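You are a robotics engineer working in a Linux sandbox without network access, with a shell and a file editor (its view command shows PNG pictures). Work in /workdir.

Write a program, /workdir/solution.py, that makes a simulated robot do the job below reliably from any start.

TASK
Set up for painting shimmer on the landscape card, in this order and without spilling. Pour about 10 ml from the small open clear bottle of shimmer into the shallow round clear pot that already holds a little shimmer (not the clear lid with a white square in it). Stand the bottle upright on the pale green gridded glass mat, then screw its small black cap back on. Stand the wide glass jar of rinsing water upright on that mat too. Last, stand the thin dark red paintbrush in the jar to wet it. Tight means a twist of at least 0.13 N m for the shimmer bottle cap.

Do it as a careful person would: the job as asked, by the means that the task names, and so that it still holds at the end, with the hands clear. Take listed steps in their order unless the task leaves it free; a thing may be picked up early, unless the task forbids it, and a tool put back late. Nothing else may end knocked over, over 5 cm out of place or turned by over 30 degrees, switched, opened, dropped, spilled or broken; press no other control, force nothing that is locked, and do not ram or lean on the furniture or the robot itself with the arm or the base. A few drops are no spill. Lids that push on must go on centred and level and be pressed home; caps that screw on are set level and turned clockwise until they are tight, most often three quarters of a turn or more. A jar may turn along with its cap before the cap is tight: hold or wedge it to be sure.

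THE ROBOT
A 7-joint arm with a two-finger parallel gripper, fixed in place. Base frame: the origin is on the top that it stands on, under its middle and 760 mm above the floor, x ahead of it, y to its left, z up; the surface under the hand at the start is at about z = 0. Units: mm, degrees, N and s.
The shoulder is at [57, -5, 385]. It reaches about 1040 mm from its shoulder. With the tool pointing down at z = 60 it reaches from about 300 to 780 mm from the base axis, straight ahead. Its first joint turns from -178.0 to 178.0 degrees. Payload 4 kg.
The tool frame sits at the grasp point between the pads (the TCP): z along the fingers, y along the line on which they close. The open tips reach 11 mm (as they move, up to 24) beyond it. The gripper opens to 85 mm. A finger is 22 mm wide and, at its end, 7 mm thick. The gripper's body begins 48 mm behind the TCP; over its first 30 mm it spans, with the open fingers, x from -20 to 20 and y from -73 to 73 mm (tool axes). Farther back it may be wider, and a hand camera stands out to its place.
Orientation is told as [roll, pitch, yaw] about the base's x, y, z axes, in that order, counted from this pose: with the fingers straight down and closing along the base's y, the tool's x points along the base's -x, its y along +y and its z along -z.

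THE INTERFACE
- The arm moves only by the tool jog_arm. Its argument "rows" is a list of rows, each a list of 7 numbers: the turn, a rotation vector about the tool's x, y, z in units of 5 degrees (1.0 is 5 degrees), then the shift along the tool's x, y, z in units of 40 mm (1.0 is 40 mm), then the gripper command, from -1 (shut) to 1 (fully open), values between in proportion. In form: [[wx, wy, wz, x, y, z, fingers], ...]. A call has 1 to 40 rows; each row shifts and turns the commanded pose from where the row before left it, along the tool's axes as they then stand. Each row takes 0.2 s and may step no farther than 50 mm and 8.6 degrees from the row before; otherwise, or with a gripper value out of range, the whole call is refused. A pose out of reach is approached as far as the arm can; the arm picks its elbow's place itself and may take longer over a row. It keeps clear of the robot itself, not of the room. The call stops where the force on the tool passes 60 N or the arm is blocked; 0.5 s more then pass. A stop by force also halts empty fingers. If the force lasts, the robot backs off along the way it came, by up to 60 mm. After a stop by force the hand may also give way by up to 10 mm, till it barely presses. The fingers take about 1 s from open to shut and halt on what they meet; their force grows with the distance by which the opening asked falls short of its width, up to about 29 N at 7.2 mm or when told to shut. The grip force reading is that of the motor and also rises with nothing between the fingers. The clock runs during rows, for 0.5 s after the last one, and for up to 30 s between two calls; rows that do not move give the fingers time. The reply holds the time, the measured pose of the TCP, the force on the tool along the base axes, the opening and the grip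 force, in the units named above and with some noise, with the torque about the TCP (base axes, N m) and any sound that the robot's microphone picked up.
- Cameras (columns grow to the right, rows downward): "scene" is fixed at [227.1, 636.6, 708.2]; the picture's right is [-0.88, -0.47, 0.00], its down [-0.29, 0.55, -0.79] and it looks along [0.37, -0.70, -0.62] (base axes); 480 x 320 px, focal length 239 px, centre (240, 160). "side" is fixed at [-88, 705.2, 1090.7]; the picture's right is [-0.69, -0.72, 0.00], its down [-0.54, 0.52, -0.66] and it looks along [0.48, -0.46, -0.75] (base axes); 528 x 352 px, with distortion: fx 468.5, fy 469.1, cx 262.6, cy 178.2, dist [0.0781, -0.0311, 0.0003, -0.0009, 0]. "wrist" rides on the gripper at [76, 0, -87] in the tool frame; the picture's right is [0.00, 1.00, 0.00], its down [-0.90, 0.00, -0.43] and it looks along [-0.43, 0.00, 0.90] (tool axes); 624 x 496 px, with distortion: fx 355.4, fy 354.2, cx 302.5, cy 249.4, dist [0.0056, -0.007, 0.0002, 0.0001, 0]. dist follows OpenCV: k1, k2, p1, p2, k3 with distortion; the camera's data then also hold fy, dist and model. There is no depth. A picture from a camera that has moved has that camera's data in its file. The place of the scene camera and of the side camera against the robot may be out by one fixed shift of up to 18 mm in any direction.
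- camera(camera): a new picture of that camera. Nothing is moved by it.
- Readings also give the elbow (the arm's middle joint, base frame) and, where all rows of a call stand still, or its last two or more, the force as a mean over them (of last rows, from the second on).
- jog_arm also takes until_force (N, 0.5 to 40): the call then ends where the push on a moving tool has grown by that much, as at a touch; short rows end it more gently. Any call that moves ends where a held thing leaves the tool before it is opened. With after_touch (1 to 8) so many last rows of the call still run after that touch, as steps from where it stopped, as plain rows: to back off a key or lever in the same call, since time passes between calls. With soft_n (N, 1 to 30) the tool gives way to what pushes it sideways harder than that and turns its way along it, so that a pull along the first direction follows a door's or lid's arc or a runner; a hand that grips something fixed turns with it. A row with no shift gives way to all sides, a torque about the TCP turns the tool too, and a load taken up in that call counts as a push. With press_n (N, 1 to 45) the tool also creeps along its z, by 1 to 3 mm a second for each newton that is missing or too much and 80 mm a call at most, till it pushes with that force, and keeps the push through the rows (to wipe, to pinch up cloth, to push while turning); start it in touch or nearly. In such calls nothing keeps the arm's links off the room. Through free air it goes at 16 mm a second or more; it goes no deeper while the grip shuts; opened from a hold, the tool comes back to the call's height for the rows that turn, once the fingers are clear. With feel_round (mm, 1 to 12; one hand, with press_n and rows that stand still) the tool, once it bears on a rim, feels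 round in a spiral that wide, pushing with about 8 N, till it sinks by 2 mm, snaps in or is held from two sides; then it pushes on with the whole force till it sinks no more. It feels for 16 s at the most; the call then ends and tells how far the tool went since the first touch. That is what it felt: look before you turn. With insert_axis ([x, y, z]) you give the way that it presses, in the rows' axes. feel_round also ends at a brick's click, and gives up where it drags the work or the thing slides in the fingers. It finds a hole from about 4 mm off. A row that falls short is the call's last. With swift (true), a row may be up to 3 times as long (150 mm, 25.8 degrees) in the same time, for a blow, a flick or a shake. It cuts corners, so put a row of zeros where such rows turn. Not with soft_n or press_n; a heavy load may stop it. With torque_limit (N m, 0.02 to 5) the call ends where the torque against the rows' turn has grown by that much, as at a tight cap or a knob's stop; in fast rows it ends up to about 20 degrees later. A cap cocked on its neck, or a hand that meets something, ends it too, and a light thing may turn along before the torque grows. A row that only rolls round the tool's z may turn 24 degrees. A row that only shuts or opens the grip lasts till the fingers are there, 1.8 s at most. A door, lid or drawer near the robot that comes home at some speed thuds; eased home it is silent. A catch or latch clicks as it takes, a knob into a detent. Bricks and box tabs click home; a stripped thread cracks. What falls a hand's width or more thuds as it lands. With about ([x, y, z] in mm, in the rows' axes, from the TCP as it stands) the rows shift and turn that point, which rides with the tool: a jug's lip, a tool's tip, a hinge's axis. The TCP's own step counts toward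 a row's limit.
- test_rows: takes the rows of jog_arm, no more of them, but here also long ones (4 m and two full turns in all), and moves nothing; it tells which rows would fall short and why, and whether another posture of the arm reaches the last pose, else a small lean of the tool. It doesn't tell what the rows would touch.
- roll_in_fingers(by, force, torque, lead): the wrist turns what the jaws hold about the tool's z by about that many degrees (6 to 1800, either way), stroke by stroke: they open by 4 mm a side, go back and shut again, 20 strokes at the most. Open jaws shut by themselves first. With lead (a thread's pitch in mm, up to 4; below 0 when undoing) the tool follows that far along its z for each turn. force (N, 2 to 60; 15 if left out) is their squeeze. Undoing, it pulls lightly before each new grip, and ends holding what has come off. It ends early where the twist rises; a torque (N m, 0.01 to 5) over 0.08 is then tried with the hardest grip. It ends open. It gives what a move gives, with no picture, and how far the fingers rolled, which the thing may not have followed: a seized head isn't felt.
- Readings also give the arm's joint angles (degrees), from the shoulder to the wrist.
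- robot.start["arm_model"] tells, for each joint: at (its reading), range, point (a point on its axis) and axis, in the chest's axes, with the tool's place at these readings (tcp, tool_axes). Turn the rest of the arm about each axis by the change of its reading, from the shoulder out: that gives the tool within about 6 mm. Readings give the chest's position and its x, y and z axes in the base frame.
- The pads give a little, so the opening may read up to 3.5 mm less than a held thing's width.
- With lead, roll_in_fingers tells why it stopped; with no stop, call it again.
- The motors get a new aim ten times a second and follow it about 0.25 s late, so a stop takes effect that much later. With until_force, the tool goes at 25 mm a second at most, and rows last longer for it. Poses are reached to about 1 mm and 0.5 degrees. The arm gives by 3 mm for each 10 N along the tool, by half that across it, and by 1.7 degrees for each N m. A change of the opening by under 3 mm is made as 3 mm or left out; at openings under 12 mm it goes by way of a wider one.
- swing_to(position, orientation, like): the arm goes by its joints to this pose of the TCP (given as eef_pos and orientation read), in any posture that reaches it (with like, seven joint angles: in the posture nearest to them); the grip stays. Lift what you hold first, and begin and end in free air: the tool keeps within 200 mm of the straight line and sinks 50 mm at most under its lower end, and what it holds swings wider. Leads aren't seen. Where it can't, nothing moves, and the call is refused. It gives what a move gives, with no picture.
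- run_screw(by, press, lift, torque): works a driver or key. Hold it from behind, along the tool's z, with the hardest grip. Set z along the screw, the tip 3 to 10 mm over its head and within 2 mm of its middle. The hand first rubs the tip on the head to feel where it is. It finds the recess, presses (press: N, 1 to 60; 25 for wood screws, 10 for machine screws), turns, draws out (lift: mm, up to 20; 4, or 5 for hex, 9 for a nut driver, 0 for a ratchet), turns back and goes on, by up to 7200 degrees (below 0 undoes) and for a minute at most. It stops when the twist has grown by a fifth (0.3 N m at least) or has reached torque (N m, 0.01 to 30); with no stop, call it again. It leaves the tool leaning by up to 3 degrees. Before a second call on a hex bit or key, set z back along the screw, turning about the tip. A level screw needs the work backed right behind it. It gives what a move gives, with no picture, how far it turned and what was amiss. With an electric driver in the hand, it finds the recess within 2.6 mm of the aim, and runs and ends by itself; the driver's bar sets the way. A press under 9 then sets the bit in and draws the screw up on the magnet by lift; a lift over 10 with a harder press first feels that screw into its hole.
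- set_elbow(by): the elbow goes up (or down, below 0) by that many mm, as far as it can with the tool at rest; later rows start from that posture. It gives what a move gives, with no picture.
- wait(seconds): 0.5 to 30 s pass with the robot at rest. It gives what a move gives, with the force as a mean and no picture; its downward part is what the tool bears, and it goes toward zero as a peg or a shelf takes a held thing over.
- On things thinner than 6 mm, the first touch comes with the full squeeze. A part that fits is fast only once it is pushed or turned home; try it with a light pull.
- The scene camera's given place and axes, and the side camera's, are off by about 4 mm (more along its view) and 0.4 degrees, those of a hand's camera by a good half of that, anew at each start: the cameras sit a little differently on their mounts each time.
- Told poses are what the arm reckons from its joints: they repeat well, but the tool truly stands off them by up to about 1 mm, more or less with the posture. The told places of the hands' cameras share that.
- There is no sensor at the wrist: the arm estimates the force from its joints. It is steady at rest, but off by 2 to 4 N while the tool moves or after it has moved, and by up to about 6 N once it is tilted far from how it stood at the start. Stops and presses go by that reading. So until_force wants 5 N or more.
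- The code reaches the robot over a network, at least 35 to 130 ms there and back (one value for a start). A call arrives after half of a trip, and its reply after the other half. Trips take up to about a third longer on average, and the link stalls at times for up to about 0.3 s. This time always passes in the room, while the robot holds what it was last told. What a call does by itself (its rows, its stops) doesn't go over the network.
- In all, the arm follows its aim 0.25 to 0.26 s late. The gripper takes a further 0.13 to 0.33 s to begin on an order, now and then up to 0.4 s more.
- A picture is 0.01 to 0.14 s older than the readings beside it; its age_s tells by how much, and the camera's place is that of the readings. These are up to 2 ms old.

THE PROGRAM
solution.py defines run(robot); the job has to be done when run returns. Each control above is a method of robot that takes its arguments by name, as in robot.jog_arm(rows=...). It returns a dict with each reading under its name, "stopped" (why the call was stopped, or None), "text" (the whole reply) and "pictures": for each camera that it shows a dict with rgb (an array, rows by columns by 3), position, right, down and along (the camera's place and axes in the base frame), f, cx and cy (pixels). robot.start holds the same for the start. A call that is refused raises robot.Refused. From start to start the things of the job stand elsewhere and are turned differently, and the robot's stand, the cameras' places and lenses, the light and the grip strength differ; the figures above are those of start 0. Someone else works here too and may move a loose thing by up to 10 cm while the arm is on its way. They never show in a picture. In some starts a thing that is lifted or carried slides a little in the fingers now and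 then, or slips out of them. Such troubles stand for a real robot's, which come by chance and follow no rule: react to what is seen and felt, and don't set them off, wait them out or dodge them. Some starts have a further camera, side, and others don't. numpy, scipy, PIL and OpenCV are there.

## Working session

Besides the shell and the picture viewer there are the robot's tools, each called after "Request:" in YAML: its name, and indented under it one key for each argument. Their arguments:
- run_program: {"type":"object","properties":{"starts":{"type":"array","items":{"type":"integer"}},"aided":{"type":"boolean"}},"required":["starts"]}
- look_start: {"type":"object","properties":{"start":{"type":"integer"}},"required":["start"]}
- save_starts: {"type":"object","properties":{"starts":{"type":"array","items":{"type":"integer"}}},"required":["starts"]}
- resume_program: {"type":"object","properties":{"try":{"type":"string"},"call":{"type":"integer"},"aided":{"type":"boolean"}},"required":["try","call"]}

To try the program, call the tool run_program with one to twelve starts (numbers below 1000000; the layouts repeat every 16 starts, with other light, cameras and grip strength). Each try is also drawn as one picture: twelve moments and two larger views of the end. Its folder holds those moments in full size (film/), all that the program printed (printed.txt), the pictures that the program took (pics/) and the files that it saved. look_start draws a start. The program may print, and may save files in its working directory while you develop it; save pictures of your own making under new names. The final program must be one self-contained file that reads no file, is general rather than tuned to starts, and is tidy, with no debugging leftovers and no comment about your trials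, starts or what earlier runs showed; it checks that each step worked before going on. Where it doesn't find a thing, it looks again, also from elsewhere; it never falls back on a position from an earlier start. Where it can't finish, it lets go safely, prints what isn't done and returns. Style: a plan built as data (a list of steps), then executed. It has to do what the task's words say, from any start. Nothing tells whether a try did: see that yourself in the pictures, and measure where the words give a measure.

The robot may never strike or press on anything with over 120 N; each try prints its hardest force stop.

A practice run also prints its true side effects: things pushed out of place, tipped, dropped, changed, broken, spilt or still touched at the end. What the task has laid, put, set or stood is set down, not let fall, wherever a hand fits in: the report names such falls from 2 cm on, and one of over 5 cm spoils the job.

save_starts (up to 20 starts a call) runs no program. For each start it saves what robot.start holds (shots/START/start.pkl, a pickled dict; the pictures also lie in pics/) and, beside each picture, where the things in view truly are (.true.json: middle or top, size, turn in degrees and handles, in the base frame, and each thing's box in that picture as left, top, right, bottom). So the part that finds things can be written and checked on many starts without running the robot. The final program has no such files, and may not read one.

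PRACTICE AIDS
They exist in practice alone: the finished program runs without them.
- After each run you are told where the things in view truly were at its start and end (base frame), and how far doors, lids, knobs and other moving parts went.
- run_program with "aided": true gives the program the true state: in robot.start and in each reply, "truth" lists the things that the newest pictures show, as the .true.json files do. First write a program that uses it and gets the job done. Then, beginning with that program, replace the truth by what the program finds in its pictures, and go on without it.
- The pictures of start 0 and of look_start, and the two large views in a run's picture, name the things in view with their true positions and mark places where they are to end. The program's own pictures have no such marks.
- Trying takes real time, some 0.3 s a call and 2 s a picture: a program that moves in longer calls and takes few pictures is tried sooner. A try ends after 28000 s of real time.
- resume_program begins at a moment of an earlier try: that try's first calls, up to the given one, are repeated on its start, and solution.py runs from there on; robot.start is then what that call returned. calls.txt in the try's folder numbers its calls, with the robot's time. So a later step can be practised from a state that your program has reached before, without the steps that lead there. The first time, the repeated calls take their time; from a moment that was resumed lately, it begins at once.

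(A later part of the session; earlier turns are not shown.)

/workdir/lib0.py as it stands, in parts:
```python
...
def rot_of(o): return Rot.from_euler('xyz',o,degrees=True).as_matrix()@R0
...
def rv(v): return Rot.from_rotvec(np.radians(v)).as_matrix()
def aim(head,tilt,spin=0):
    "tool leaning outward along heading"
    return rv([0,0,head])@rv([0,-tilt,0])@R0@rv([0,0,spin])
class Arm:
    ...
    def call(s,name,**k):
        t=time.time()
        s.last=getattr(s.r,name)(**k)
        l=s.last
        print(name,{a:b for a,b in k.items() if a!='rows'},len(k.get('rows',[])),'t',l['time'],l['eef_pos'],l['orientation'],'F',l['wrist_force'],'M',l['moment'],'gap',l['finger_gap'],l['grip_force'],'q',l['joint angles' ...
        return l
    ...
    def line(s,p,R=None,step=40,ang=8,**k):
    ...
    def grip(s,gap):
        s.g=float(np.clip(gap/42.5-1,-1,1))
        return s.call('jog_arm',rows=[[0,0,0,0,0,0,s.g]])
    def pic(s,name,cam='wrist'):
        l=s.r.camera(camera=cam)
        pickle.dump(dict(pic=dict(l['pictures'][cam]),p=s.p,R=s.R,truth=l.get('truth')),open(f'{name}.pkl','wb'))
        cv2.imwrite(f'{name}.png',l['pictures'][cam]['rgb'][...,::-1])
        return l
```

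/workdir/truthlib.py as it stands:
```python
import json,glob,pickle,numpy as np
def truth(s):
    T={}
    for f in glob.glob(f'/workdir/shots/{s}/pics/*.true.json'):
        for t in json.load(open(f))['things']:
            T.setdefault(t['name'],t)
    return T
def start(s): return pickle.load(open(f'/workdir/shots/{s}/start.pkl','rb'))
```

```bash
cd /workdir; ls . runs runs/002_start1 runs/002_start1/*/ | head -120; cut -c1-900 runs/002_start1/printed.txt | head -70; cat runs/002_start1/calls.txt | head
```

```text
.:
__pycache__
lib0.py
pics
runs
shots
solution.py
start0
tmp
truthlib.py

runs:
002_start1

runs/002_start1:
a0.pkl
a0.png
b0.pkl
b0.png
b1.pkl
b1.png
b2.pkl
b2.png
c0.pkl
c0.png
c1.pkl
c1.png
c2.pkl
c2.png
c3.pkl
c3.png
calls.txt
film
film.png
pics
printed.txt
s0.pkl
s0.png
s1.pkl
s1.png
s2.pkl
s2.png
s3.pkl
s3.png
s4.pkl
s4.png
s5.pkl
s5.png
s6.pkl
s6.png
s7.pkl
s7.png
solution.py

runs/002_start1/film/:
00_0s.png
01_5s.png
02_5s.png
03_8s.png
04_13s.png
05_13s.png
06_13s.png
07_13s.png
08_16s.png
09_21s.png
10_21s.png
11_22s.png

runs/002_start1/pics/:
000_scene.json
000_scene.png
000_side.json
000_side.png
000_wrist.json
000_wrist.png
002_wrist.json
002_wrist.png
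005_wrist.json
005_wrist.png
007_wrist.json
007_wrist.png
009_wrist.json
009_wrist.png
010_side.json
010_side.png
011_scene.json
011_scene.png
016_side.json
016_side.png
017_scene.json
017_scene.png
019_side.json
019_side.png
020_scene.json
020_scene.png
022_wrist.json
022_wrist.png
024_wrist.json
024_wrist.png
026_wrist.json
026_wrist.png
028_wrist.json
028_wrist.png
029_side.json
029_side.png
030_scene.json
030_scene.png
/workdir/runs/002_start1
{'name': 'shimmer bottle', 'centre': [549.0, 626.0, 37.0], 'size': [37.0, 37.0, 74.0], 'yaw': -102.0, 'tilt': 0, 'foot_top_z': [0.0, 74.0]}
{'name': 'clear shimmer pot', 'centre': [468.0, 452.0, 15.0], 'size': [66.0, 66.0, 19.0], 'yaw': 110.0, 'tilt': 0, 'foot_top_z': [5.0, 24.0]}
{'name': 'rinsing jar', 'centre': [285.0, 735.0, 37.0], 'size': [70.0, 70.0, 74.0], 'yaw': 109.0, 'tilt': 0, 'foot_top_z': [0.0, 74.0]}
{'name': 'shimmer bottle cap', 'centre': [450.0, 130.0, 7.0], 'size': [26.0, 26.0, 14.0], 'yaw': 0.0, 'tilt': 0, 'foot_top_z': [0.0, 14.0]}
jog_arm {} 11 t 2.9 [448.5, 526.0, 249.7] [0.0, 0.3, 51.9] F [-0.7, -1.2, -0.4] M [0.15, -0.2, 0.02] gap 85.1 0.0 q [39.2, 62.7, -48.7, 44.6, 42.0, 85.4, 160.8] None [] 1.3s
time: 2.9
eef_pos: [448.5, 526.0, 249.7]
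orientation: [0.0, 0.3, 51.9]
wrist_force: [-0.7, -1.2, -0.4]
moment: [0.15, -0.2, 0.02]
finger_gap: 85.1
grip_force: 0.0
joint angles: [39.2, 62.7, -48.7, 44.6, 42.0, 85.4, 160.8]
elbow: [352.8, 229.0, 582.1]
joints allow a turn about the tool's z of: [360.0, -20.0]
chest position: [0.2, -0.1, 384.7]
chest axes: [[1.0, 0.0001, 0.0], [-0.0001, 1.0, 0.0], [0.0, 0.0, 1.0]]
dict_keys(['stopped', 'text', 'time', 'eef_pos', 'orientation', 'wrist_force', 'moment', 'finger_gap', 'grip_force', 'joint angles', 'elbow', "joints allow a turn about the tool's z of", 'chest position', 'chest axes', 'truth', 'pictures'])
taken dict_keys(['stopped', 'text', 'taken', 'truth', 'pictures'])
jog_arm {} 6 t 5.5 [489.0, 547.7, 149.8] [0.4, -45.1, 52.0] F [-0.8, 0.1, -2.8] M [0.14, -0.44, -0.25] gap 85.1 0.2 q [22.9, 64.4, -48.7, 99.3, 130.9, 36.2, 77.5] None [] 1.4s
jog_arm {} 2 t 6.6 [513.5, 582.4, 106.1] [-0.3, -45.1, 52.0] F [0.9, -1.1, -2.3] M [0.23, -0.29, 0.02] gap 85.1 0.1 q [26.6, 71.3, -46.6, 89.5, 131.0, 34.7, 80.7] None [] 0.8s
jog_arm {} 1 t 7.6 [531.7, 603.8, 78.6] [-0.4, -45.1, 52.1] F [-0.2, -0.8, -1.7] M [0.2, -0.16, -0.05] gap 85.1 0.1 q [29.0, 75.1, -44.4, 82.1, 130.1, 31.6, 83.0] None [] 0.6s
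jog_arm {} 7 t 9.9 [399.8, 474.0, 249.4] [0.0, -44.9, 52.3] F [1.4, 1.3, -3.7] M [0.11, -0.14, -0.09] gap 85.1 0.2 q [17.1, 46.9, -58.1, 119.4, 122.2, 41.4, 72.5] None [] 0.9s
{'stopped': None, 'text': 'every row is in reach', 'every row is in reach': '', 'truth': [{'name': 'shimmer bottle', 'centre': [549.0, 626.0, 37.0], 'size': [37.0, 37.0, 74.0], 'yaw': -102.0, 'tilt': 0, 'foot_top_z': [0.0, 74.0]}, {'name': 'clear shimmer pot', 'centre': [468.0, 452.0, 15.0], 'size': [66.0, 66.0, 19.0], 'yaw': 110.0, 'tilt': 0, 'foot_top_z': [5.0, 24.0]}, {'name': 'glass craft mat', 'centre': [333.0, 390.0, 3.0], 'size': [356.0, 356.0, 5.0], 'yaw': 0.0, 'tilt': 0, 'foot_top_z': [0.0, 5.0]}, {'name': 'rinsing jar', 'centre': [285.0, 735.0, 37.0], 'size': [70.0, 70.0, 74.0], 'yaw': 109.0, 'tilt': 0, 'foot_top_z': [0.0, 74.0]}, {'name': 'fine red paintbrush', 'centre': [211.0, 419.0, 7.0], 'size': [178.0, 5.0, 5.0], 'yaw': 65.0, 'tilt': 0, 'foot_top_z': [4.0, 11.0]}, {'name': 'landscape card', 'centre': [388.0, 398.0, 7.0], 'size': [128.0, 98.0, 3.0], 'yaw': -46.0, 'tilt': 0
jog_arm {} 12 t 13.0 [400.3, 474.0, 249.5] [45.2, 0.4, -38.1] F [-0.6, 0.7, -2.9] M [-0.02, -0.37, -0.15] gap 85.1 0.0 q [10.4, 62.3, -77.7, 119.4, 120.4, 60.2, -4.6] None [] 1.2s
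jog_arm {} 12 t 16.1 [400.2, 474.2, 249.7] [-0.3, 44.8, -128.2] F [0.6, 0.6, -3.6] M [0.1, -0.33, -0.09] gap 85.1 0.0 q [10.0, 78.4, -93.9, 119.1, 122.3, 79.4, -82.6] None [] 1.2s
jog_arm {} 4 t 17.5 [488.7, 547.7, 144.6] [0.2, 45.0, -127.8] F [-0.5, -1.2, -2.7] M [0.17, -0.47, -0.02] gap 85.1 0.0 q [13.2, 90.5, -84.4, 98.9, 133.9, 65.5, -71.8] None [] 0.6s
jog_arm {} 2 t 18.5 [514.1, 581.9, 100.9] [0.2, 45.0, -127.9] F [-0.2, 0.3, -2.3] M [0.02, -0.34, -0.15] gap 85.1 0.1 q [16.7, 94.3, -81.7, 88.9, 136.1, 59.3, -69.0] None [] 0.6s
jog_arm {} 1 t 19.5 [531.4, 603.1, 73.5] [0.2, 45.0, -127.9] F [0.0, -0.1, -2.6] M [0.15, -0.3, -0.1] gap 85.1 0.1 q [19.0, 97.2, -81.3, 81.6, 137.0, 55.4, -66.1] None [] 0.7s
jog_arm {} 2 t 20.5 [549.6, 626.9, 45.3] [0.1, 45.1, -127.9] F [-0.6, 0.1, -1.9] M [0.02, -0.39, -0.12] gap 85.1 0.1 q [22.2, 99.3, -80.2, 72.9, 136.5, 50.3, -63.3] None [] 0.7s
jog_arm {} 3 t 21.9 [506.1, 569.1, 115.0] [-0.1, 45.1, -128.0] F [0.8, 0.1, -3.0] M [0.12, -0.24, -0.1] gap 85.1 0.0 q [15.0, 93.6, -82.9, 92.7, 135.9, 61.4, -69.7] None [] 0.8s
1 2.9 s jog_arm
2 2.9 s camera
3 5.5 s jog_arm
4 5.5 s camera
5 6.6 s jog_arm
6 6.7 s camera
7 7.6 s jog_arm
8 7.7 s camera
9 7.7 s camera
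10 7.8 s camera
```

```bash
cd /workdir; cat > mont.py <<'E'
import cv2,numpy as np,sys
def mont(files,out,cols=3,z=1.0,crop=None):
    ims=[cv2.imread(f) if isinstance(f,str) else f for f in files]
    if crop: ims=[i[crop[1]:crop[3],crop[0]:crop[2]] for i in ims]
    ims=[cv2.resize(i,None,fx=z,fy=z,interpolation=cv2.INTER_CUBIC if z>=1 else cv2.INTER_AREA) for i in ims]
    h=max(i.shape[0] for i in ims);w=max(i.shape[1] for i in ims)
    rows=-(-len(ims)//cols); M=np.zeros((h*rows,w*cols,3),np.uint8)
    for k,i in enumerate(ims): M[k//cols*h:k//cols*h+i.shape[0],k%cols*w:k%cols*w+i.shape[1]]=i
    cv2.imwrite(out,M)
if __name__=='__main__':
    crop=[int(x) for x in sys.argv[4].split(',')] if ',' in sys.argv[4] else None
    mont(sys.argv[5 if crop else 4:],sys.argv[1],int(sys.argv[2]),float(sys.argv[3]),crop)
E
cd runs/002_start1; python3 ../../mont.py ../../tmp/m.png 3 1 a0.png b0.png b2.png c0.png c2.png c3.png;  python3 ../../mont.py ../../tmp/m2.png 3 1.2 s0.png s2.png s4.png s6.png s1.png s7.png
```

```text
(no output)
```

View /workdir/tmp/m.png

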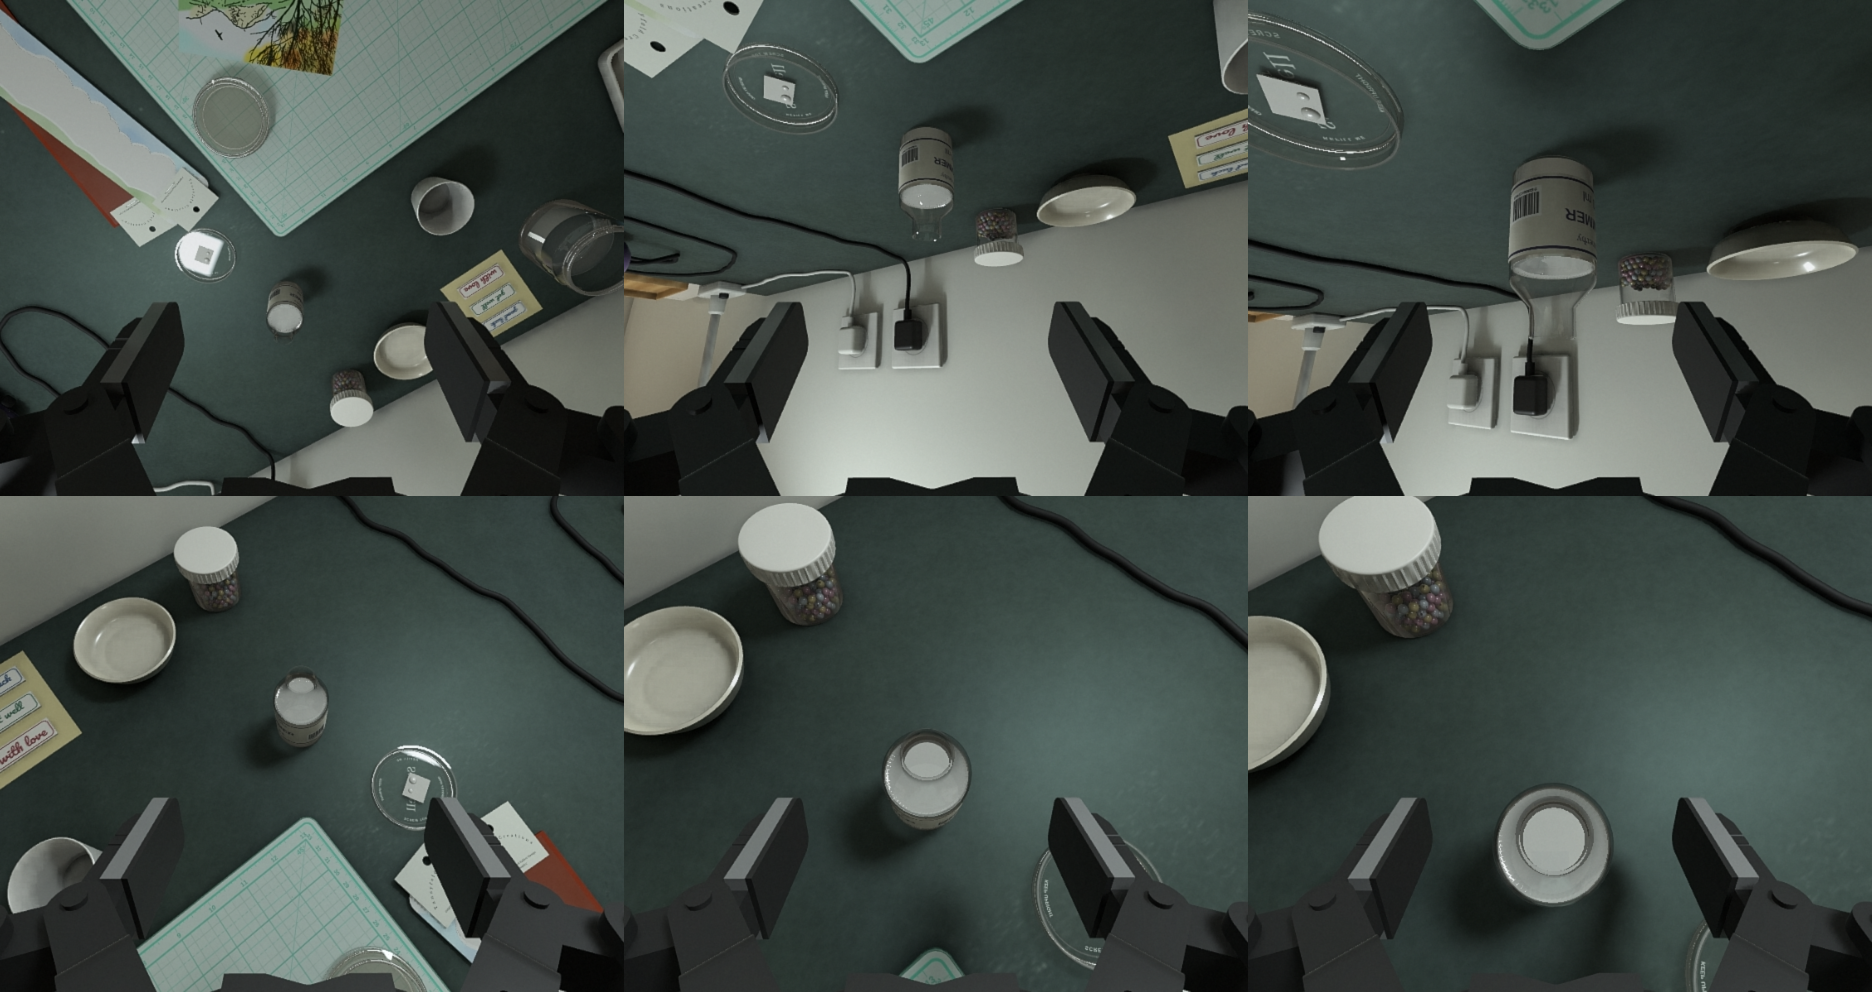

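View /workdir/tmp/m2.png

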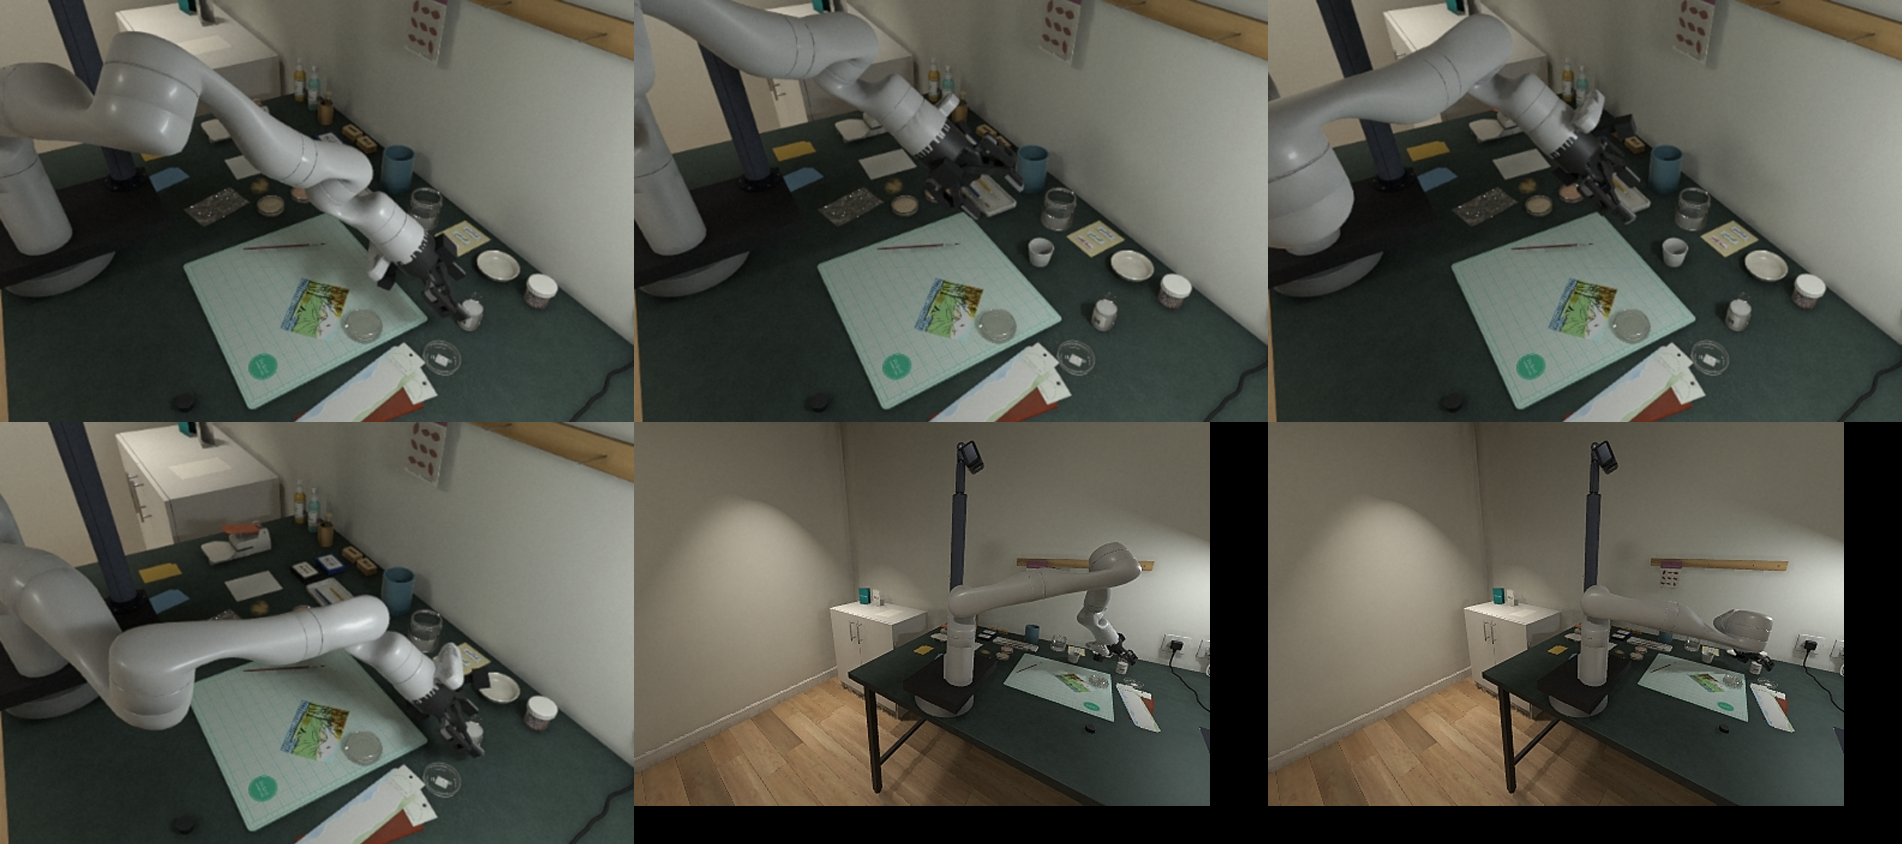

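```bash
cd /workdir; python3 -c "
from mont import *
r='runs/002_start1/'
def c(f,x,y,w,h,z,flip=False):
    i=cv2.imread(r+f)[y:y+h,x:x+w]; i=cv2.resize(i,None,fx=z,fy=z,interpolation=cv2.INTER_CUBIC)
    i=(255*(i/255.)**0.7).astype(np.uint8)
    return i[::-1,::-1] if flip else i
mont([c('b1.png',240,120,130,190,4.2,1),c('b2.png',230,140,140,220,3.6,1),c('c2.png',240,210,130,150,4),c('c3.png',235,270,145,150,3.6)],'tmp/m.png',4)
"
```

```text
(no output)
```

View /workdir/tmp/m.png

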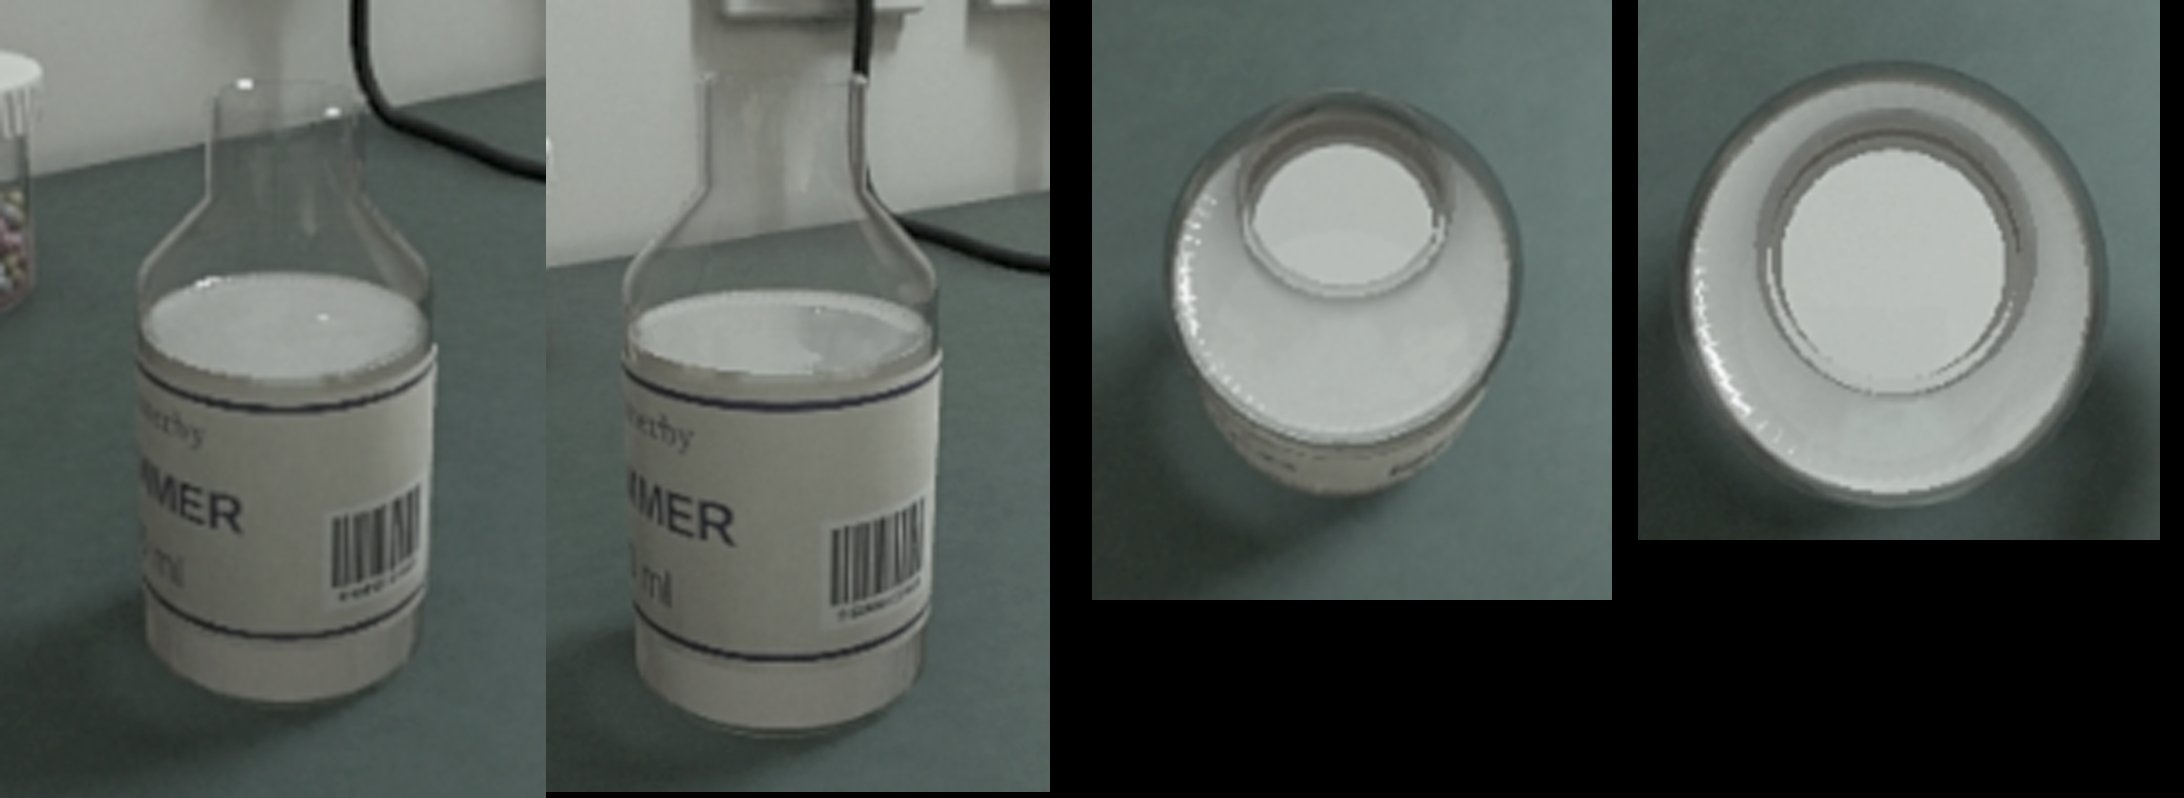

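```bash
cd /workdir; cat > cam0.py <<'E'
import numpy as np,cv2,pickle
class View:
    def __init__(s,p):
        s.rgb=np.asarray(p['rgb']); s.o=np.array(p['position'],float)
        s.A=np.array([p['right'],p['down'],p['along']],float)
        s.f=np.array([p['f'],p.get('fy',p['f'])]); s.c=np.array([p['cx'],p['cy']])-0.0
        s.k=np.array(p.get('dist',np.zeros(5)),float)
    def px(s,P):
        q=(np.asarray(P,float)-s.o)@s.A.T
        x,y=q[...,0]/q[...,2],q[...,1]/q[...,2]; r=x*x+y*y; k1,k2,p1,p2,k3=s.k
        g=1+r*(k1+r*(k2+r*k3))
        return np.stack([x*g+2*p1*x*y+p2*(r+2*x*x),y*g+p1*(r+2*y*y)+2*p2*x*y],-1)*s.f+s.c
    def sample(s,P,img=None,interp=cv2.INTER_CUBIC):
        u=s.px(P).astype(np.float32)
        return cv2.remap(s.rgb if img is None else img,u[...,0],u[...,1],interp)
def load(f):
    d=pickle.load(open(f,'rb')); v=View(d['pic']); v.d=d; return v
def side_view(v,c,w=25,z0=-5,z1=82,k=10,gam=0.6,grid=5):
    d=np.array([c[0]-v.o[0],c[1]-v.o[1],0]);d/=np.linalg.norm(d);u=np.array([d[1],-d[0],0])
    a,z=np.meshgrid(np.arange(-w,w,1/k),np.arange(z1,z0,-1/k))
    P=np.array([c[0],c[1],0])+a[...,None]*u+z[...,None]*[0,0,1]
    im=(255*(v.sample(P)/255.)**gam).astype(np.uint8)[...,::-1].copy()
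    for zz in range(0,int(z1),grid):
        y=int((z1-zz)*k); cv2.line(im,(0,y),(25,y),(0,255,255)); cv2.putText(im,str(zz),(26,y+4),0,.4,(0,255,255))
        for aa in range(-int(w)//grid*grid,int(w),grid): cv2.circle(im,(int((aa+w)*k),y),1,(0,0,255),-1)
    return im
E
python3 -c "
from cam0 import *; from mont import *
r='runs/002_start1/'
mont([side_view(load(r+f),[549,626]) for f in ['b0.pkl','b1.pkl','b2.pkl']],'tmp/m.png',3)
"
```

```text
(no output)
```

View /workdir/tmp/m.png

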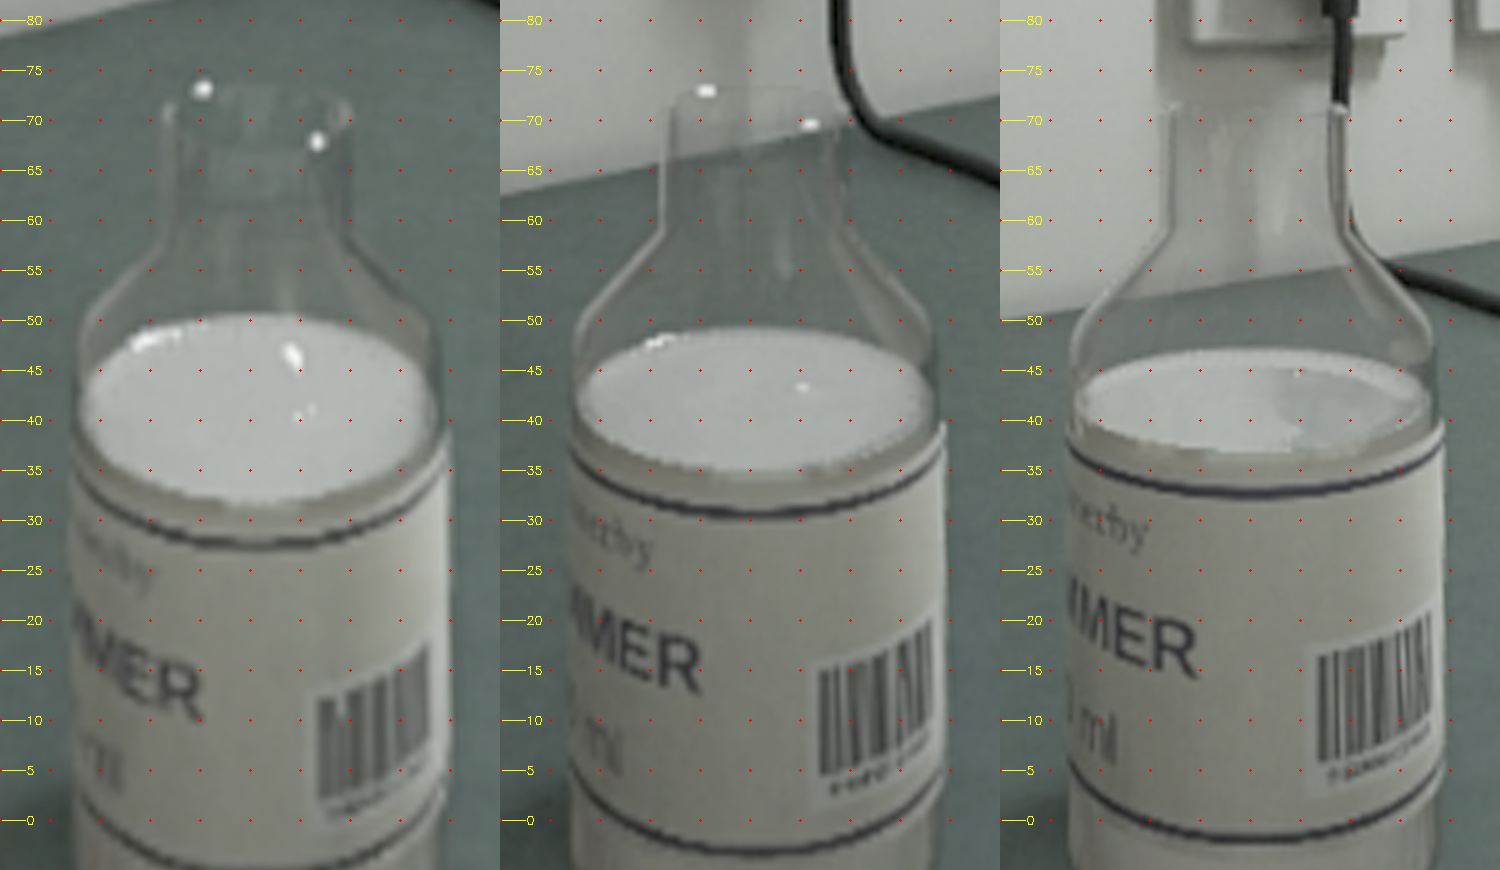

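```bash
cd /workdir; cat >> lib0.py <<'E'
    def turn_about(s,pivot,w,ang=8,shift=(0,0,0),**k):
        p0,Ra=s.p,s.R; w=np.array(w,float); n=max(1,int(np.ceil(np.linalg.norm(w)/ang)))
        path=[(pivot+rv(w*i/n)@(p0-pivot)+np.array(shift)*i/n,rv(w*i/n)@Ra) for i in range(1,n+1)]
        return s.call('jog_arm',rows=s.rows(path),**k)
E
cat > solution.py <<'E'
import sys,os
sys.path.insert(0,'/workdir')
from lib0 import *
def run(robot):
    a=Arm(robot)
    T={t['name']:t for t in robot.start['truth']}
    b=np.array(T['shimmer bottle']['centre']);b[2]=0
    pot=np.array(T['clear shimmer pot']['centre']);pot[2]=0
    h=np.degrees(np.arctan2(b[1],b[0]-60))
    a.line([400,400,250],aim(h,0,-90))
    a.line([400,400,250],aim(h,45,180))
    print(a.last['text'])
    R=aim(h,45,180); G=b+[0,0,32]
    a.grip(65)
    for i,d in enumerate([140,70,0]):
        a.line(G-d*R[:,2],R); a.pic(f'c{i}')
    a.line(G,R); a.pic('c3')
    a.grip(0); a.pic('c4')
    a.line(G+[0,0,90]);a.pic('c5')
    h2=h-60
    R=aim(h2,45,180); d=np.array([np.cos(np.radians(h2)),np.sin(np.radians(h2)),0]); ax=np.cross([0,0,1],d)
    lip=9*d+[0,0,42]
    a.line(pot+[0,0,150]-lip,R); a.pic('d0')
    L=pot+[0,0,150]-8*d
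    a.turn_about(a.p+lip,ax*60,shift=[0,0,-90]-8*d); a.pic('d1')
    lipt=R.T@lip
    L=pot+[0,0,48]-8*d
    for th in [66,68,70,72,74,76]:
        Q=rv(ax*th)@R
        a.line(L-Q@lipt,Q); a.pic(f'e{th}a')
        a.call('wait',seconds=1);a.pic(f'e{th}b')
        a.call('wait',seconds=4);a.pic(f'e{th}c')
    a.pic('s0','side')
    a.turn_about(L,-ax*76,shift=[0,0,70]); a.pic('f0')
    a.call('wait',seconds=3);a.pic('f1')
    S=np.array([300,300,5.])
    a.line(S+[0,0,80],R);a.line(S+[0,0,36],R);a.line(S+[0,0,30],R,until_force=6);a.pic('g0')
    a.grip(65);a.pic('g1')
    for i in range(3):
        a.line(a.p-50*R[:,2],R); a.pic(f'g{i+2}')
    R=aim(h2,30,0)
    a.line(a.p+[0,0,60],aim(h2,30,90)); a.line(a.p,R)
    for i,dd in enumerate([120,70]):
        a.line(S+[0,0,45]-dd*R[:,2],R); a.pic(f'h{i}')
    a.line(a.p+[0,0,100])
E
```

```text
(no output)
```

Request:
run_program:
  starts: [1]
  aided: true

```text
start 1: the program ran to its end; ended at 76 s after 79 calls; force stops 0; side effects: none; picture: runs/003_start1/film.png
truly, at the start (base frame, mm): shimmer bottle middle [549.0, 626.0, 37.0], turned -102.0 degrees; clear shimmer pot middle [468.0, 452.0, 15.0], turned 110.0 degrees; glass craft mat middle [333.0, 390.0, 3.0], turned 0.0 degrees; rinsing jar middle [285.0, 735.0, 37.0], turned 109.0 degrees; fine red paintbrush middle [211.0, 419.0, 7.0], turned 65.0 degrees; shimmer bottle cap middle [450.0, 130.0, 7.0], turned 0.0 degrees; landscape card middle [388.0, 398.0, 7.0], turned -46.0 degrees; red rubber stamp strip middle [594.0, 377.0, 2.0], turned -9.0 degrees; cloud stencil pack middle [574.0, 372.0, 4.0], turned 9.0 degrees
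truly, at the end (base frame, mm): shimmer bottle middle [549.0, 626.0, 37.0], turned -102.0 degrees; clear shimmer pot middle [468.0, 452.0, 15.0], turned 110.0 degrees; glass craft mat middle [333.0, 390.0, 3.0], turned 0.0 degrees; rinsing jar middle [285.0, 735.0, 37.0], turned 109.0 degrees; fine red paintbrush middle [211.0, 419.0, 7.0], turned 65.0 degrees; ochre pastel pan middle [73.0, 451.0, 7.0], turned 86.0 degrees; empty cellophane sleeve middle [1.0, 342.0, 1.0], its own corners [[-24.0, 269.0, 0.0], [58.0, 289.0, 1.0], [26.0, 415.0, 2.0], [-56.0, 395.0, 2.0]], 100% lying open; landscape card middle [388.0, 398.0, 7.0], turned -46.0 degrees; peach pastel lid middle [67.0, 542.0, 12.0], turned 103.0 degrees; peach pastel pan middle [67.0, 542.0, 7.0], turned 103.0 degrees; shimmer bottle cap middle [450.0, 130.0, 7.0], turned 0.0 degrees; blue paintbrush middle [80.0, 623.0, 9.0], turned 0.0 degrees; white brush tray middle [80.0, 645.0, 7.0], turned 0.0 degrees; white mixing cup middle [365.0, 625.0, 20.0], turned 0.0 degrees; blue card offcut middle [-170.0, 265.0, 0.0], turned 104.0 degrees; yellow paintbrush middle [80.0, 660.0, 8.0], turned 0.0 degrees
1, 132.6] [-75.6, 17.1, 87.0] F [0.9, 2.7, -4.6] M [-0.33, -0.81, -0.57] gap 0.0 13.7 q [84.1, 78.7, -32.2, 106.2, 80.5, 106.9, 100.0] None [] 1.4s
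wait {'seconds': 3} 0 t 61.6 [237.2, 351.3, 131.7] [-75.2, 17.2, 87.1] F [2.0, 3.4, -4.4] M [-0.36, -0.76, -0.67] gap 0.0 13.9 q [84.0, 78.7, -32.4, 106.2, 80.6, 106.8, 100.1] None [] 1.5s
jog_arm {} 10 t 64.4 [300.0, 300.6, 85.7] [0.1, 45.2, 172.1] F [-0.1, 3.0, -2.3] M [-0.55, -0.33, -0.41] gap 0.0 14.0 q [68.5, 60.3, -23.3, 126.3, 93.1, 65.5, 175.8] None [] 1.7s
jog_arm {} 2 t 65.3 [300.0, 299.6, 40.2] [-0.3, 44.9, 172.1] F [0.3, 1.7, -1.3] M [-0.39, -0.22, -0.26] gap 0.0 14.3 q [69.3, 67.4, -21.2, 124.5, 98.6, 65.5, 170.0] None [] 0.5s
jog_arm {'until_force': 6} 1 t 66.1 [300.1, 299.7, 35.8] [-0.2, 44.9, 171.6] F [0.7, 2.6, -1.8] M [-0.53, -0.28, -0.34] gap 0.0 13.8 q [69.4, 68.0, -21.1, 123.7, 98.2, 65.4, 170.0] None [] 0.4s
jog_arm {} 1 t 67.9 [300.1, 299.9, 35.9] [-0.3, 44.9, 171.6] F [0.7, 2.5, -1.7] M [-0.52, -0.27, -0.32] gap 65.5 0.1 q [69.4, 68.0, -21.1, 123.7, 98.3, 65.4, 170.0] None [] 0.7s
jog_arm {} 2 t 68.9 [264.3, 305.3, 71.2] [0.2, 45.3, 172.4] F [1.7, 3.2, -3.4] M [-0.46, -0.24, -0.43] gap 65.5 0.1 q [73.5, 63.3, -24.9, 124.9, 90.0, 67.2, 172.6] None [] 0.4s
jog_arm {} 2 t 69.9 [229.9, 310.3, 106.3] [0.1, 44.5, 171.9] F [1.3, 2.5, -3.2] M [-0.47, -0.37, -0.45] gap 65.5 0.1 q [72.4, 60.2, -34.8, 124.6, 82.9, 73.9, 175.4] None [] 0.4s
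jog_arm {} 2 t 70.9 [195.4, 314.8, 141.3] [0.1, 45.2, 171.9] F [1.7, 1.9, -4.0] M [-0.33, -0.23, -0.38] gap 65.5 0.1 q [70.0, 61.7, -48.9, 122.9, 77.7, 87.0, 175.4] None [] 0.4s
jog_arm {} 12 t 72.4 [194.1, 313.9, 146.8] [5.2, 44.2, -179.2] F [0.0, 1.0, -3.1] M [-0.16, -0.37, -0.23] gap 65.5 0.0 q [59.2, 81.9, -75.6, 124.1, 84.2, 117.5, 175.6] None [] 0.6s
jog_arm {} 22 t 73.2 [193.3, 312.8, 146.3] [5.2, 44.3, -179.1] F [0.3, 1.2, -2.3] M [-0.23, -0.31, -0.3] gap 65.5 0.0 q [59.3, 81.9, -75.5, 124.3, 84.0, 117.4, 175.3] None [] 0.4s
jog_arm {} 22 t 73.9 [192.7, 311.9, 146.4] [5.2, 44.3, -178.6] F [0.3, 1.5, -2.2] M [-0.34, -0.34, -0.27] gap 65.5 0.1 q [59.5, 81.9, -75.5, 124.7, 84.1, 117.4, 175.1] None [] 0.5s
jog_arm {} 22 t 74.7 [192.1, 311.5, 145.7] [5.8, 44.6, -177.7] F [0.9, 3.2, -3.2] M [-0.5, -0.32, -0.4] gap 65.5 0.0 q [59.9, 82.0, -75.2, 124.8, 84.0, 117.5, 175.2] None [] 0.4s
jog_arm {} 3 t 75.5 [191.3, 309.6, 167.4] [5.7, 44.5, -177.7] F [1.2, 2.3, -3.8] M [-0.42, -0.42, -0.37] gap 65.5 0.0 q [59.7, 79.1, -77.3, 125.2, 80.8, 117.7, 175.7] None [] 0.3s
```

```bash
cd /workdir; cut -c1-330 runs/003_start1/printed.txt | head -24; cat runs/003_start1/calls.txt | head -8
```

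```text
jog_arm {} 18 t 3.5 [414.7, 313.9, 269.4] [-0.2, -0.2, 98.1] F [-0.5, -1.7, 0.3] M [0.25, -0.12, 0.02] gap 85.1 0.0 q [8.1, 84.9, -117.9, 91.9, 83.5, 117.4, 175.3] None [] 1.7s
jog_arm {} 18 t 4.2 [412.6, 314.7, 269.0] [-0.9, 0.1, 98.7] F [-0.3, -1.6, -0.5] M [0.27, -0.13, 0.08] gap 85.1 0.1 q [8.3, 84.6, -117.5, 92.7, 83.6, 117.2, 175.1] None [] 0.4s
time: 4.2
eef_pos: [412.6, 314.7, 269.0]
orientation: [-0.9, 0.1, 98.7]
wrist_force: [-0.3, -1.6, -0.5]
moment: [0.27, -0.13, 0.08]
finger_gap: 85.1
grip_force: 0.1
joint angles: [8.3, 84.6, -117.5, 92.7, 83.6, 117.2, 175.1]
elbow: [476.0, 46.1, 429.9]
out of reach, approached as far as the arm can: row 1 (row 1: joint 6, 7 at its end (1 is at the shoulder); short by 4.0 mm and 7.0 degrees)
joints allow a turn about the tool's z of: [360.0, 0.0]
chest position: [0.2, -0.1, 384.7]
chest axes: [[1.0, 0.0, 0.0], [0.0, 1.0, 0.0], [0.0, 0.0, 1.0]]
jog_arm {} 1 t 5.6 [412.6, 314.8, 269.0] [-0.9, 0.1, 98.7] F [-0.1, -1.6, -0.6] M [0.26, -0.12, 0.08] gap 65.2 0.1 q [8.3, 84.6, -117.5, 92.7, 83.6, 117.2, 175.1] None [] 0.5s
jog_arm {} 18 t 6.3 [412.1, 315.6, 269.0] [-0.9, 0.1, 99.2] F [-0.1, -1.7, 0.1] M [0.37, -0.11, 0.06] gap 65.2 0.0 q [8.4, 84.6, -117.5, 92.7, 83.6, 117.2, 175.4] None [] 0.5s
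jog_arm {} 18 t 7.1 [411.7, 316.0, 267.9] [-0.9, 0.1, 99.2] F [0.4, -1.2, 0.6] M [0.33, 0.0, 0.0] gap 65.2 0.0 q [8.4, 84.7, -117.4, 92.8, 83.7, 117.1, 175.4] None [] 0.4s
jog_arm {} 18 t 8.0 [411.2, 316.2, 266.8] [-1.6, 0.3, 99.7] F [0.6, -0.9, 0.8] M [0.23, 0.17, 0.09] gap 65.2 0.0 q [8.6, 84.6, -117.0, 93.3, 84.0, 116.9, 175.4] None [] 0.5s
jog_arm {} 17 t 8.8 [410.0, 317.9, 265.7] [-1.6, 0.3, 99.7] F [0.4, -1.0, 0.1] M [0.22, 0.03, -0.02] gap 65.2 0.0 q [8.8, 84.6, -116.9, 93.4, 84.0, 116.8, 175.3] None [] 0.4s
jog_arm {} 1 t 10.6 [410.2, 317.8, 265.9] [-1.6, 0.3, 99.7] F [0.4, -1.0, 0.0] M [0.23, 0.02, -0.01] gap 0.0 13.4 q [8.7, 84.6, -116.9, 93.3, 84.0, 116.8, 175.3] None [] 0.7s
jog_arm {} 10 t 11.4 [412.8, 327.7, 261.0] [-2.0, 0.1, 99.7] F [0.1, -2.0, -0.8] M [0.38, -0.1, 0.08] gap 0.0 13.4 q [10.1, 85.7, -117.4, 92.5, 86.2, 117.4, 175.6] None [] 0.4s
jog_arm {} 11 t 12.2 [412.1, 328.4, 260.3] [-2.2, 0.5, 99.7] F [0.3, -1.4, 0.1] M [0.24, 0.02, 0.02] gap 0.0 13.2 q [10.5, 85.6, -117.0, 92.5, 86.3, 117.4, 175.4] None [] 0.4s
jog_arm {} 8 t 13.0 [409.7, 328.0, 257.8] [-0.5, -0.1, 99.2] F [-0.6, -0.4, -0.4] M [0.02, -0.1, 0.15] gap 0.0 13.3 q [10.1, 86.2, -117.4, 91.9, 85.3, 117.1, 175.3] None [] 0.4s
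1 3.5 s jog_arm
2 4.2 s jog_arm
3 5.6 s jog_arm
4 6.3 s jog_arm
5 6.4 s camera
6 7.1 s jog_arm
7 7.2 s camera
8 8.0 s jog_arm
```

```bash
cd /workdir; cat > kin0.py <<'E'
import numpy as np,re,ast
from lib0 import *
from truthlib import *
class Kin:
    def __init__(s,st):
        m=st['arm_model']; C=np.array(st['chest axes']).T; o=np.array(st['chest position'])
        s.at=np.array(m['at']); s.pt=np.array(m['point'])@C.T+o; s.ax=np.array(m['axis'])@C.T; s.ax/=np.linalg.norm(s.ax,axis=1)[:,None]
        s.tcp=C@m['tcp']+o; s.R=C@np.array(m['tool_axes']).T; s.rng=np.array(m['range'])
    def fk(s,q):
        R=np.eye(3);t=np.zeros(3);P=[];A=[]
        for i in range(7):
            P.append(R@s.pt[i]+t);A.append(R@s.ax[i])
            r=rv(s.ax[i]*(q[i]-s.at[i])); t=t+R@(s.pt[i]-r@s.pt[i]); R=R@r
        return R@s.tcp+t,R@s.R,np.array(P),np.array(A)
    def jac(s,q):
        p,R,P,A=s.fk(q); return p,R,np.vstack([np.cross(A,p-P).T,A.T])
def parse(f):
    out=[]
    for l in open(f):
        m=re.search(r' t [\d.]+ (\[.*?\]) (\[.*?\]) F .* q (\[.*?\])',l)
        if m: out.append([np.array(ast.literal_eval(x)) for x in m.groups()])
    return out
if __name__=='__main__':
    st=start(1);K=Kin(st)
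    L=[[np.array(st[k]) for k in('eef_pos','orientation','joint angles')]]+parse('runs/002_start1/printed.txt')
    for (p0,o0,q0),(p1,o1,q1) in zip(L,L[1:]):
        p,R,_,_=K.fk(q1); 
        q=q0.copy(); Ra=rot_of(o0); w=Rot.from_matrix(Ra.T@rot_of(o1)).as_rotvec(degrees=True)
        for t in np.linspace(0,1,40)[1:]:
            for it in range(2):
                pp,RR,J=K.jac(q); e=np.r_[p0+(p1-p0)*t-pp,Rot.from_matrix(Ra@rv(w*t)@RR.T).as_rotvec()]
                q=q+np.degrees(np.linalg.pinv(J)@e)
        print((p-p1).round(1),q1,(q-q1).round(1))
    for s in range(16):
        K=Kin(start(s)); p,R,P,A=K.fk(np.zeros(7)); 
        if s<2: print(p.round(1),R.round(3),P.round(1),A.round(3),K.rng)
E
python3 kin0.py
```

```text
[0.2 0.1 0.2] [ 39.2  62.7 -48.7  44.6  42.   85.4 160.8] [-0.1  0.1 -0.3  0.1  0.2  0.  -0.2]
[0.2 0.5 0.2] [ 22.9  64.4 -48.7  99.3 130.9  36.2  77.5] [  7.   -6.1  13.6   0.3   5.8  -8.5 -14.9]
[-0.5 -0.  -0.4] [ 26.6  71.3 -46.6  89.5 131.   34.7  80.7] [ 0.3 -0.3  0.7 -0.   0.1 -0.4 -0.7]
[ 0.7 -0.1  0.4] [ 29.   75.1 -44.4  82.1 130.1  31.6  83. ] [-0.1  0.2 -0.4  0.  -0.   0.3  0.3]
[ 0.9 -0.   0.3] [ 17.1  46.9 -58.1 119.4 122.2  41.4  72.5] [ 0.4 -0.4  0.7  0.1  0.2 -0.6 -0.5]
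[-0.1  0.3 -0.2] [ 10.4  62.3 -77.7 119.4 120.4  60.2  -4.6] [-0.1  0.5 -0.5  0.1  0.1  0.7  0.3]
[ 0.6 -0.5 -0.4] [ 10.   78.4 -93.9 119.1 122.3  79.4 -82.6] [ 0.  -0.1  0.1  0.  -0.  -0.2 -0.1]
[ 0.7 -0.2  0.2] [ 13.2  90.5 -84.4  98.9 133.9  65.5 -71.8] [-0.  -0.   0.   0.  -0.  -0.1 -0. ]
[-0.3  0.1 -0. ] [ 16.7  94.3 -81.7  88.9 136.1  59.3 -69. ] [-0.   0.4 -0.6 -0.   0.2  0.4  0.4]
[ 0.8 -0.3 -0.4] [ 19.   97.2 -81.3  81.6 137.   55.4 -66.1] [ 0.1 -0.4  0.5  0.  -0.3 -0.3 -0.4]
[ 0.6 -0.5 -0.6] [ 22.2  99.3 -80.2  72.9 136.5  50.3 -63.3] [-0.   0.3 -0.5  0.1  0.2  0.2  0.3]
[-0.1 -0.3 -0.6] [ 15.   93.6 -82.9  92.7 135.9  61.4 -69.7] [ 0.1 -0.4  0.4 -0.  -0.2 -0.3 -0.4]
[5.9700e+01 1.4000e+00 1.4294e+03] [[-1.  0. -0.]
 [-0. -1.  0.]
 [-0.  0.  1.]] [[ 5.9900e+01  1.0000e-01  2.5640e+02]
 [ 5.9900e+01 -5.2000e+00  3.8470e+02]
 [ 5.9900e+01 -1.1600e+01  5.9510e+02]
 [ 5.9900e+01 -5.2000e+00  8.0550e+02]
 [ 5.9900e+01  1.1000e+00  1.0140e+03]
 [ 5.9800e+01  1.3000e+00  1.1199e+03]
 [ 5.9800e+01  1.4000e+00  1.2873e+03]] [[ 0.  0.  1.]
 [-0.  1.  0.]
 [ 0.  0. -1.]
 [-0.  1. -0.]
 [ 0.  0. -1.]
 [-0.  1. -0.]
 [ 0. -0. -1.]] [[-175.  175.]
 [-126.  126.]
 [-175.  175.]
 [   2.  145.]
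 [-175.  175.]
 [-117.  117.]
 [-175.  175.]]
[6.0100e+01 1.3000e+00 1.4294e+03] [[-1. -0.  0.]
 [ 0. -1. -0.]
 [ 0. -0.  1.]] [[ 6.0200e+01 -1.0000e-01  2.5640e+02]
 [ 6.0200e+01 -5.5000e+00  3.8470e+02]
 [ 6.0200e+01 -1.1800e+01  5.9520e+02]
 [ 6.0100e+01 -5.5000e+00  8.0550e+02]
 [ 6.0100e+01  9.0000e-01  1.0140e+03]
 [ 6.0200e+01  1.1000e+00  1.1199e+03]
 [ 6.0100e+01  1.3000e+00  1.2874e+03]] [[ 0.  0.  1.]
 [-0.  1.  0.]
 [-0. -0. -1.]
 [ 0.  1.  0.]
 [-0.  0. -1.]
 [ 0.  1. -0.]
 [-0.  0. -1.]] [[-175.  175.]
 [-126.  126.]
 [-175.  175.]
 [   2.  145.]
 [-175.  175.]
 [-117.  117.]
 [-175.  175.]]
```

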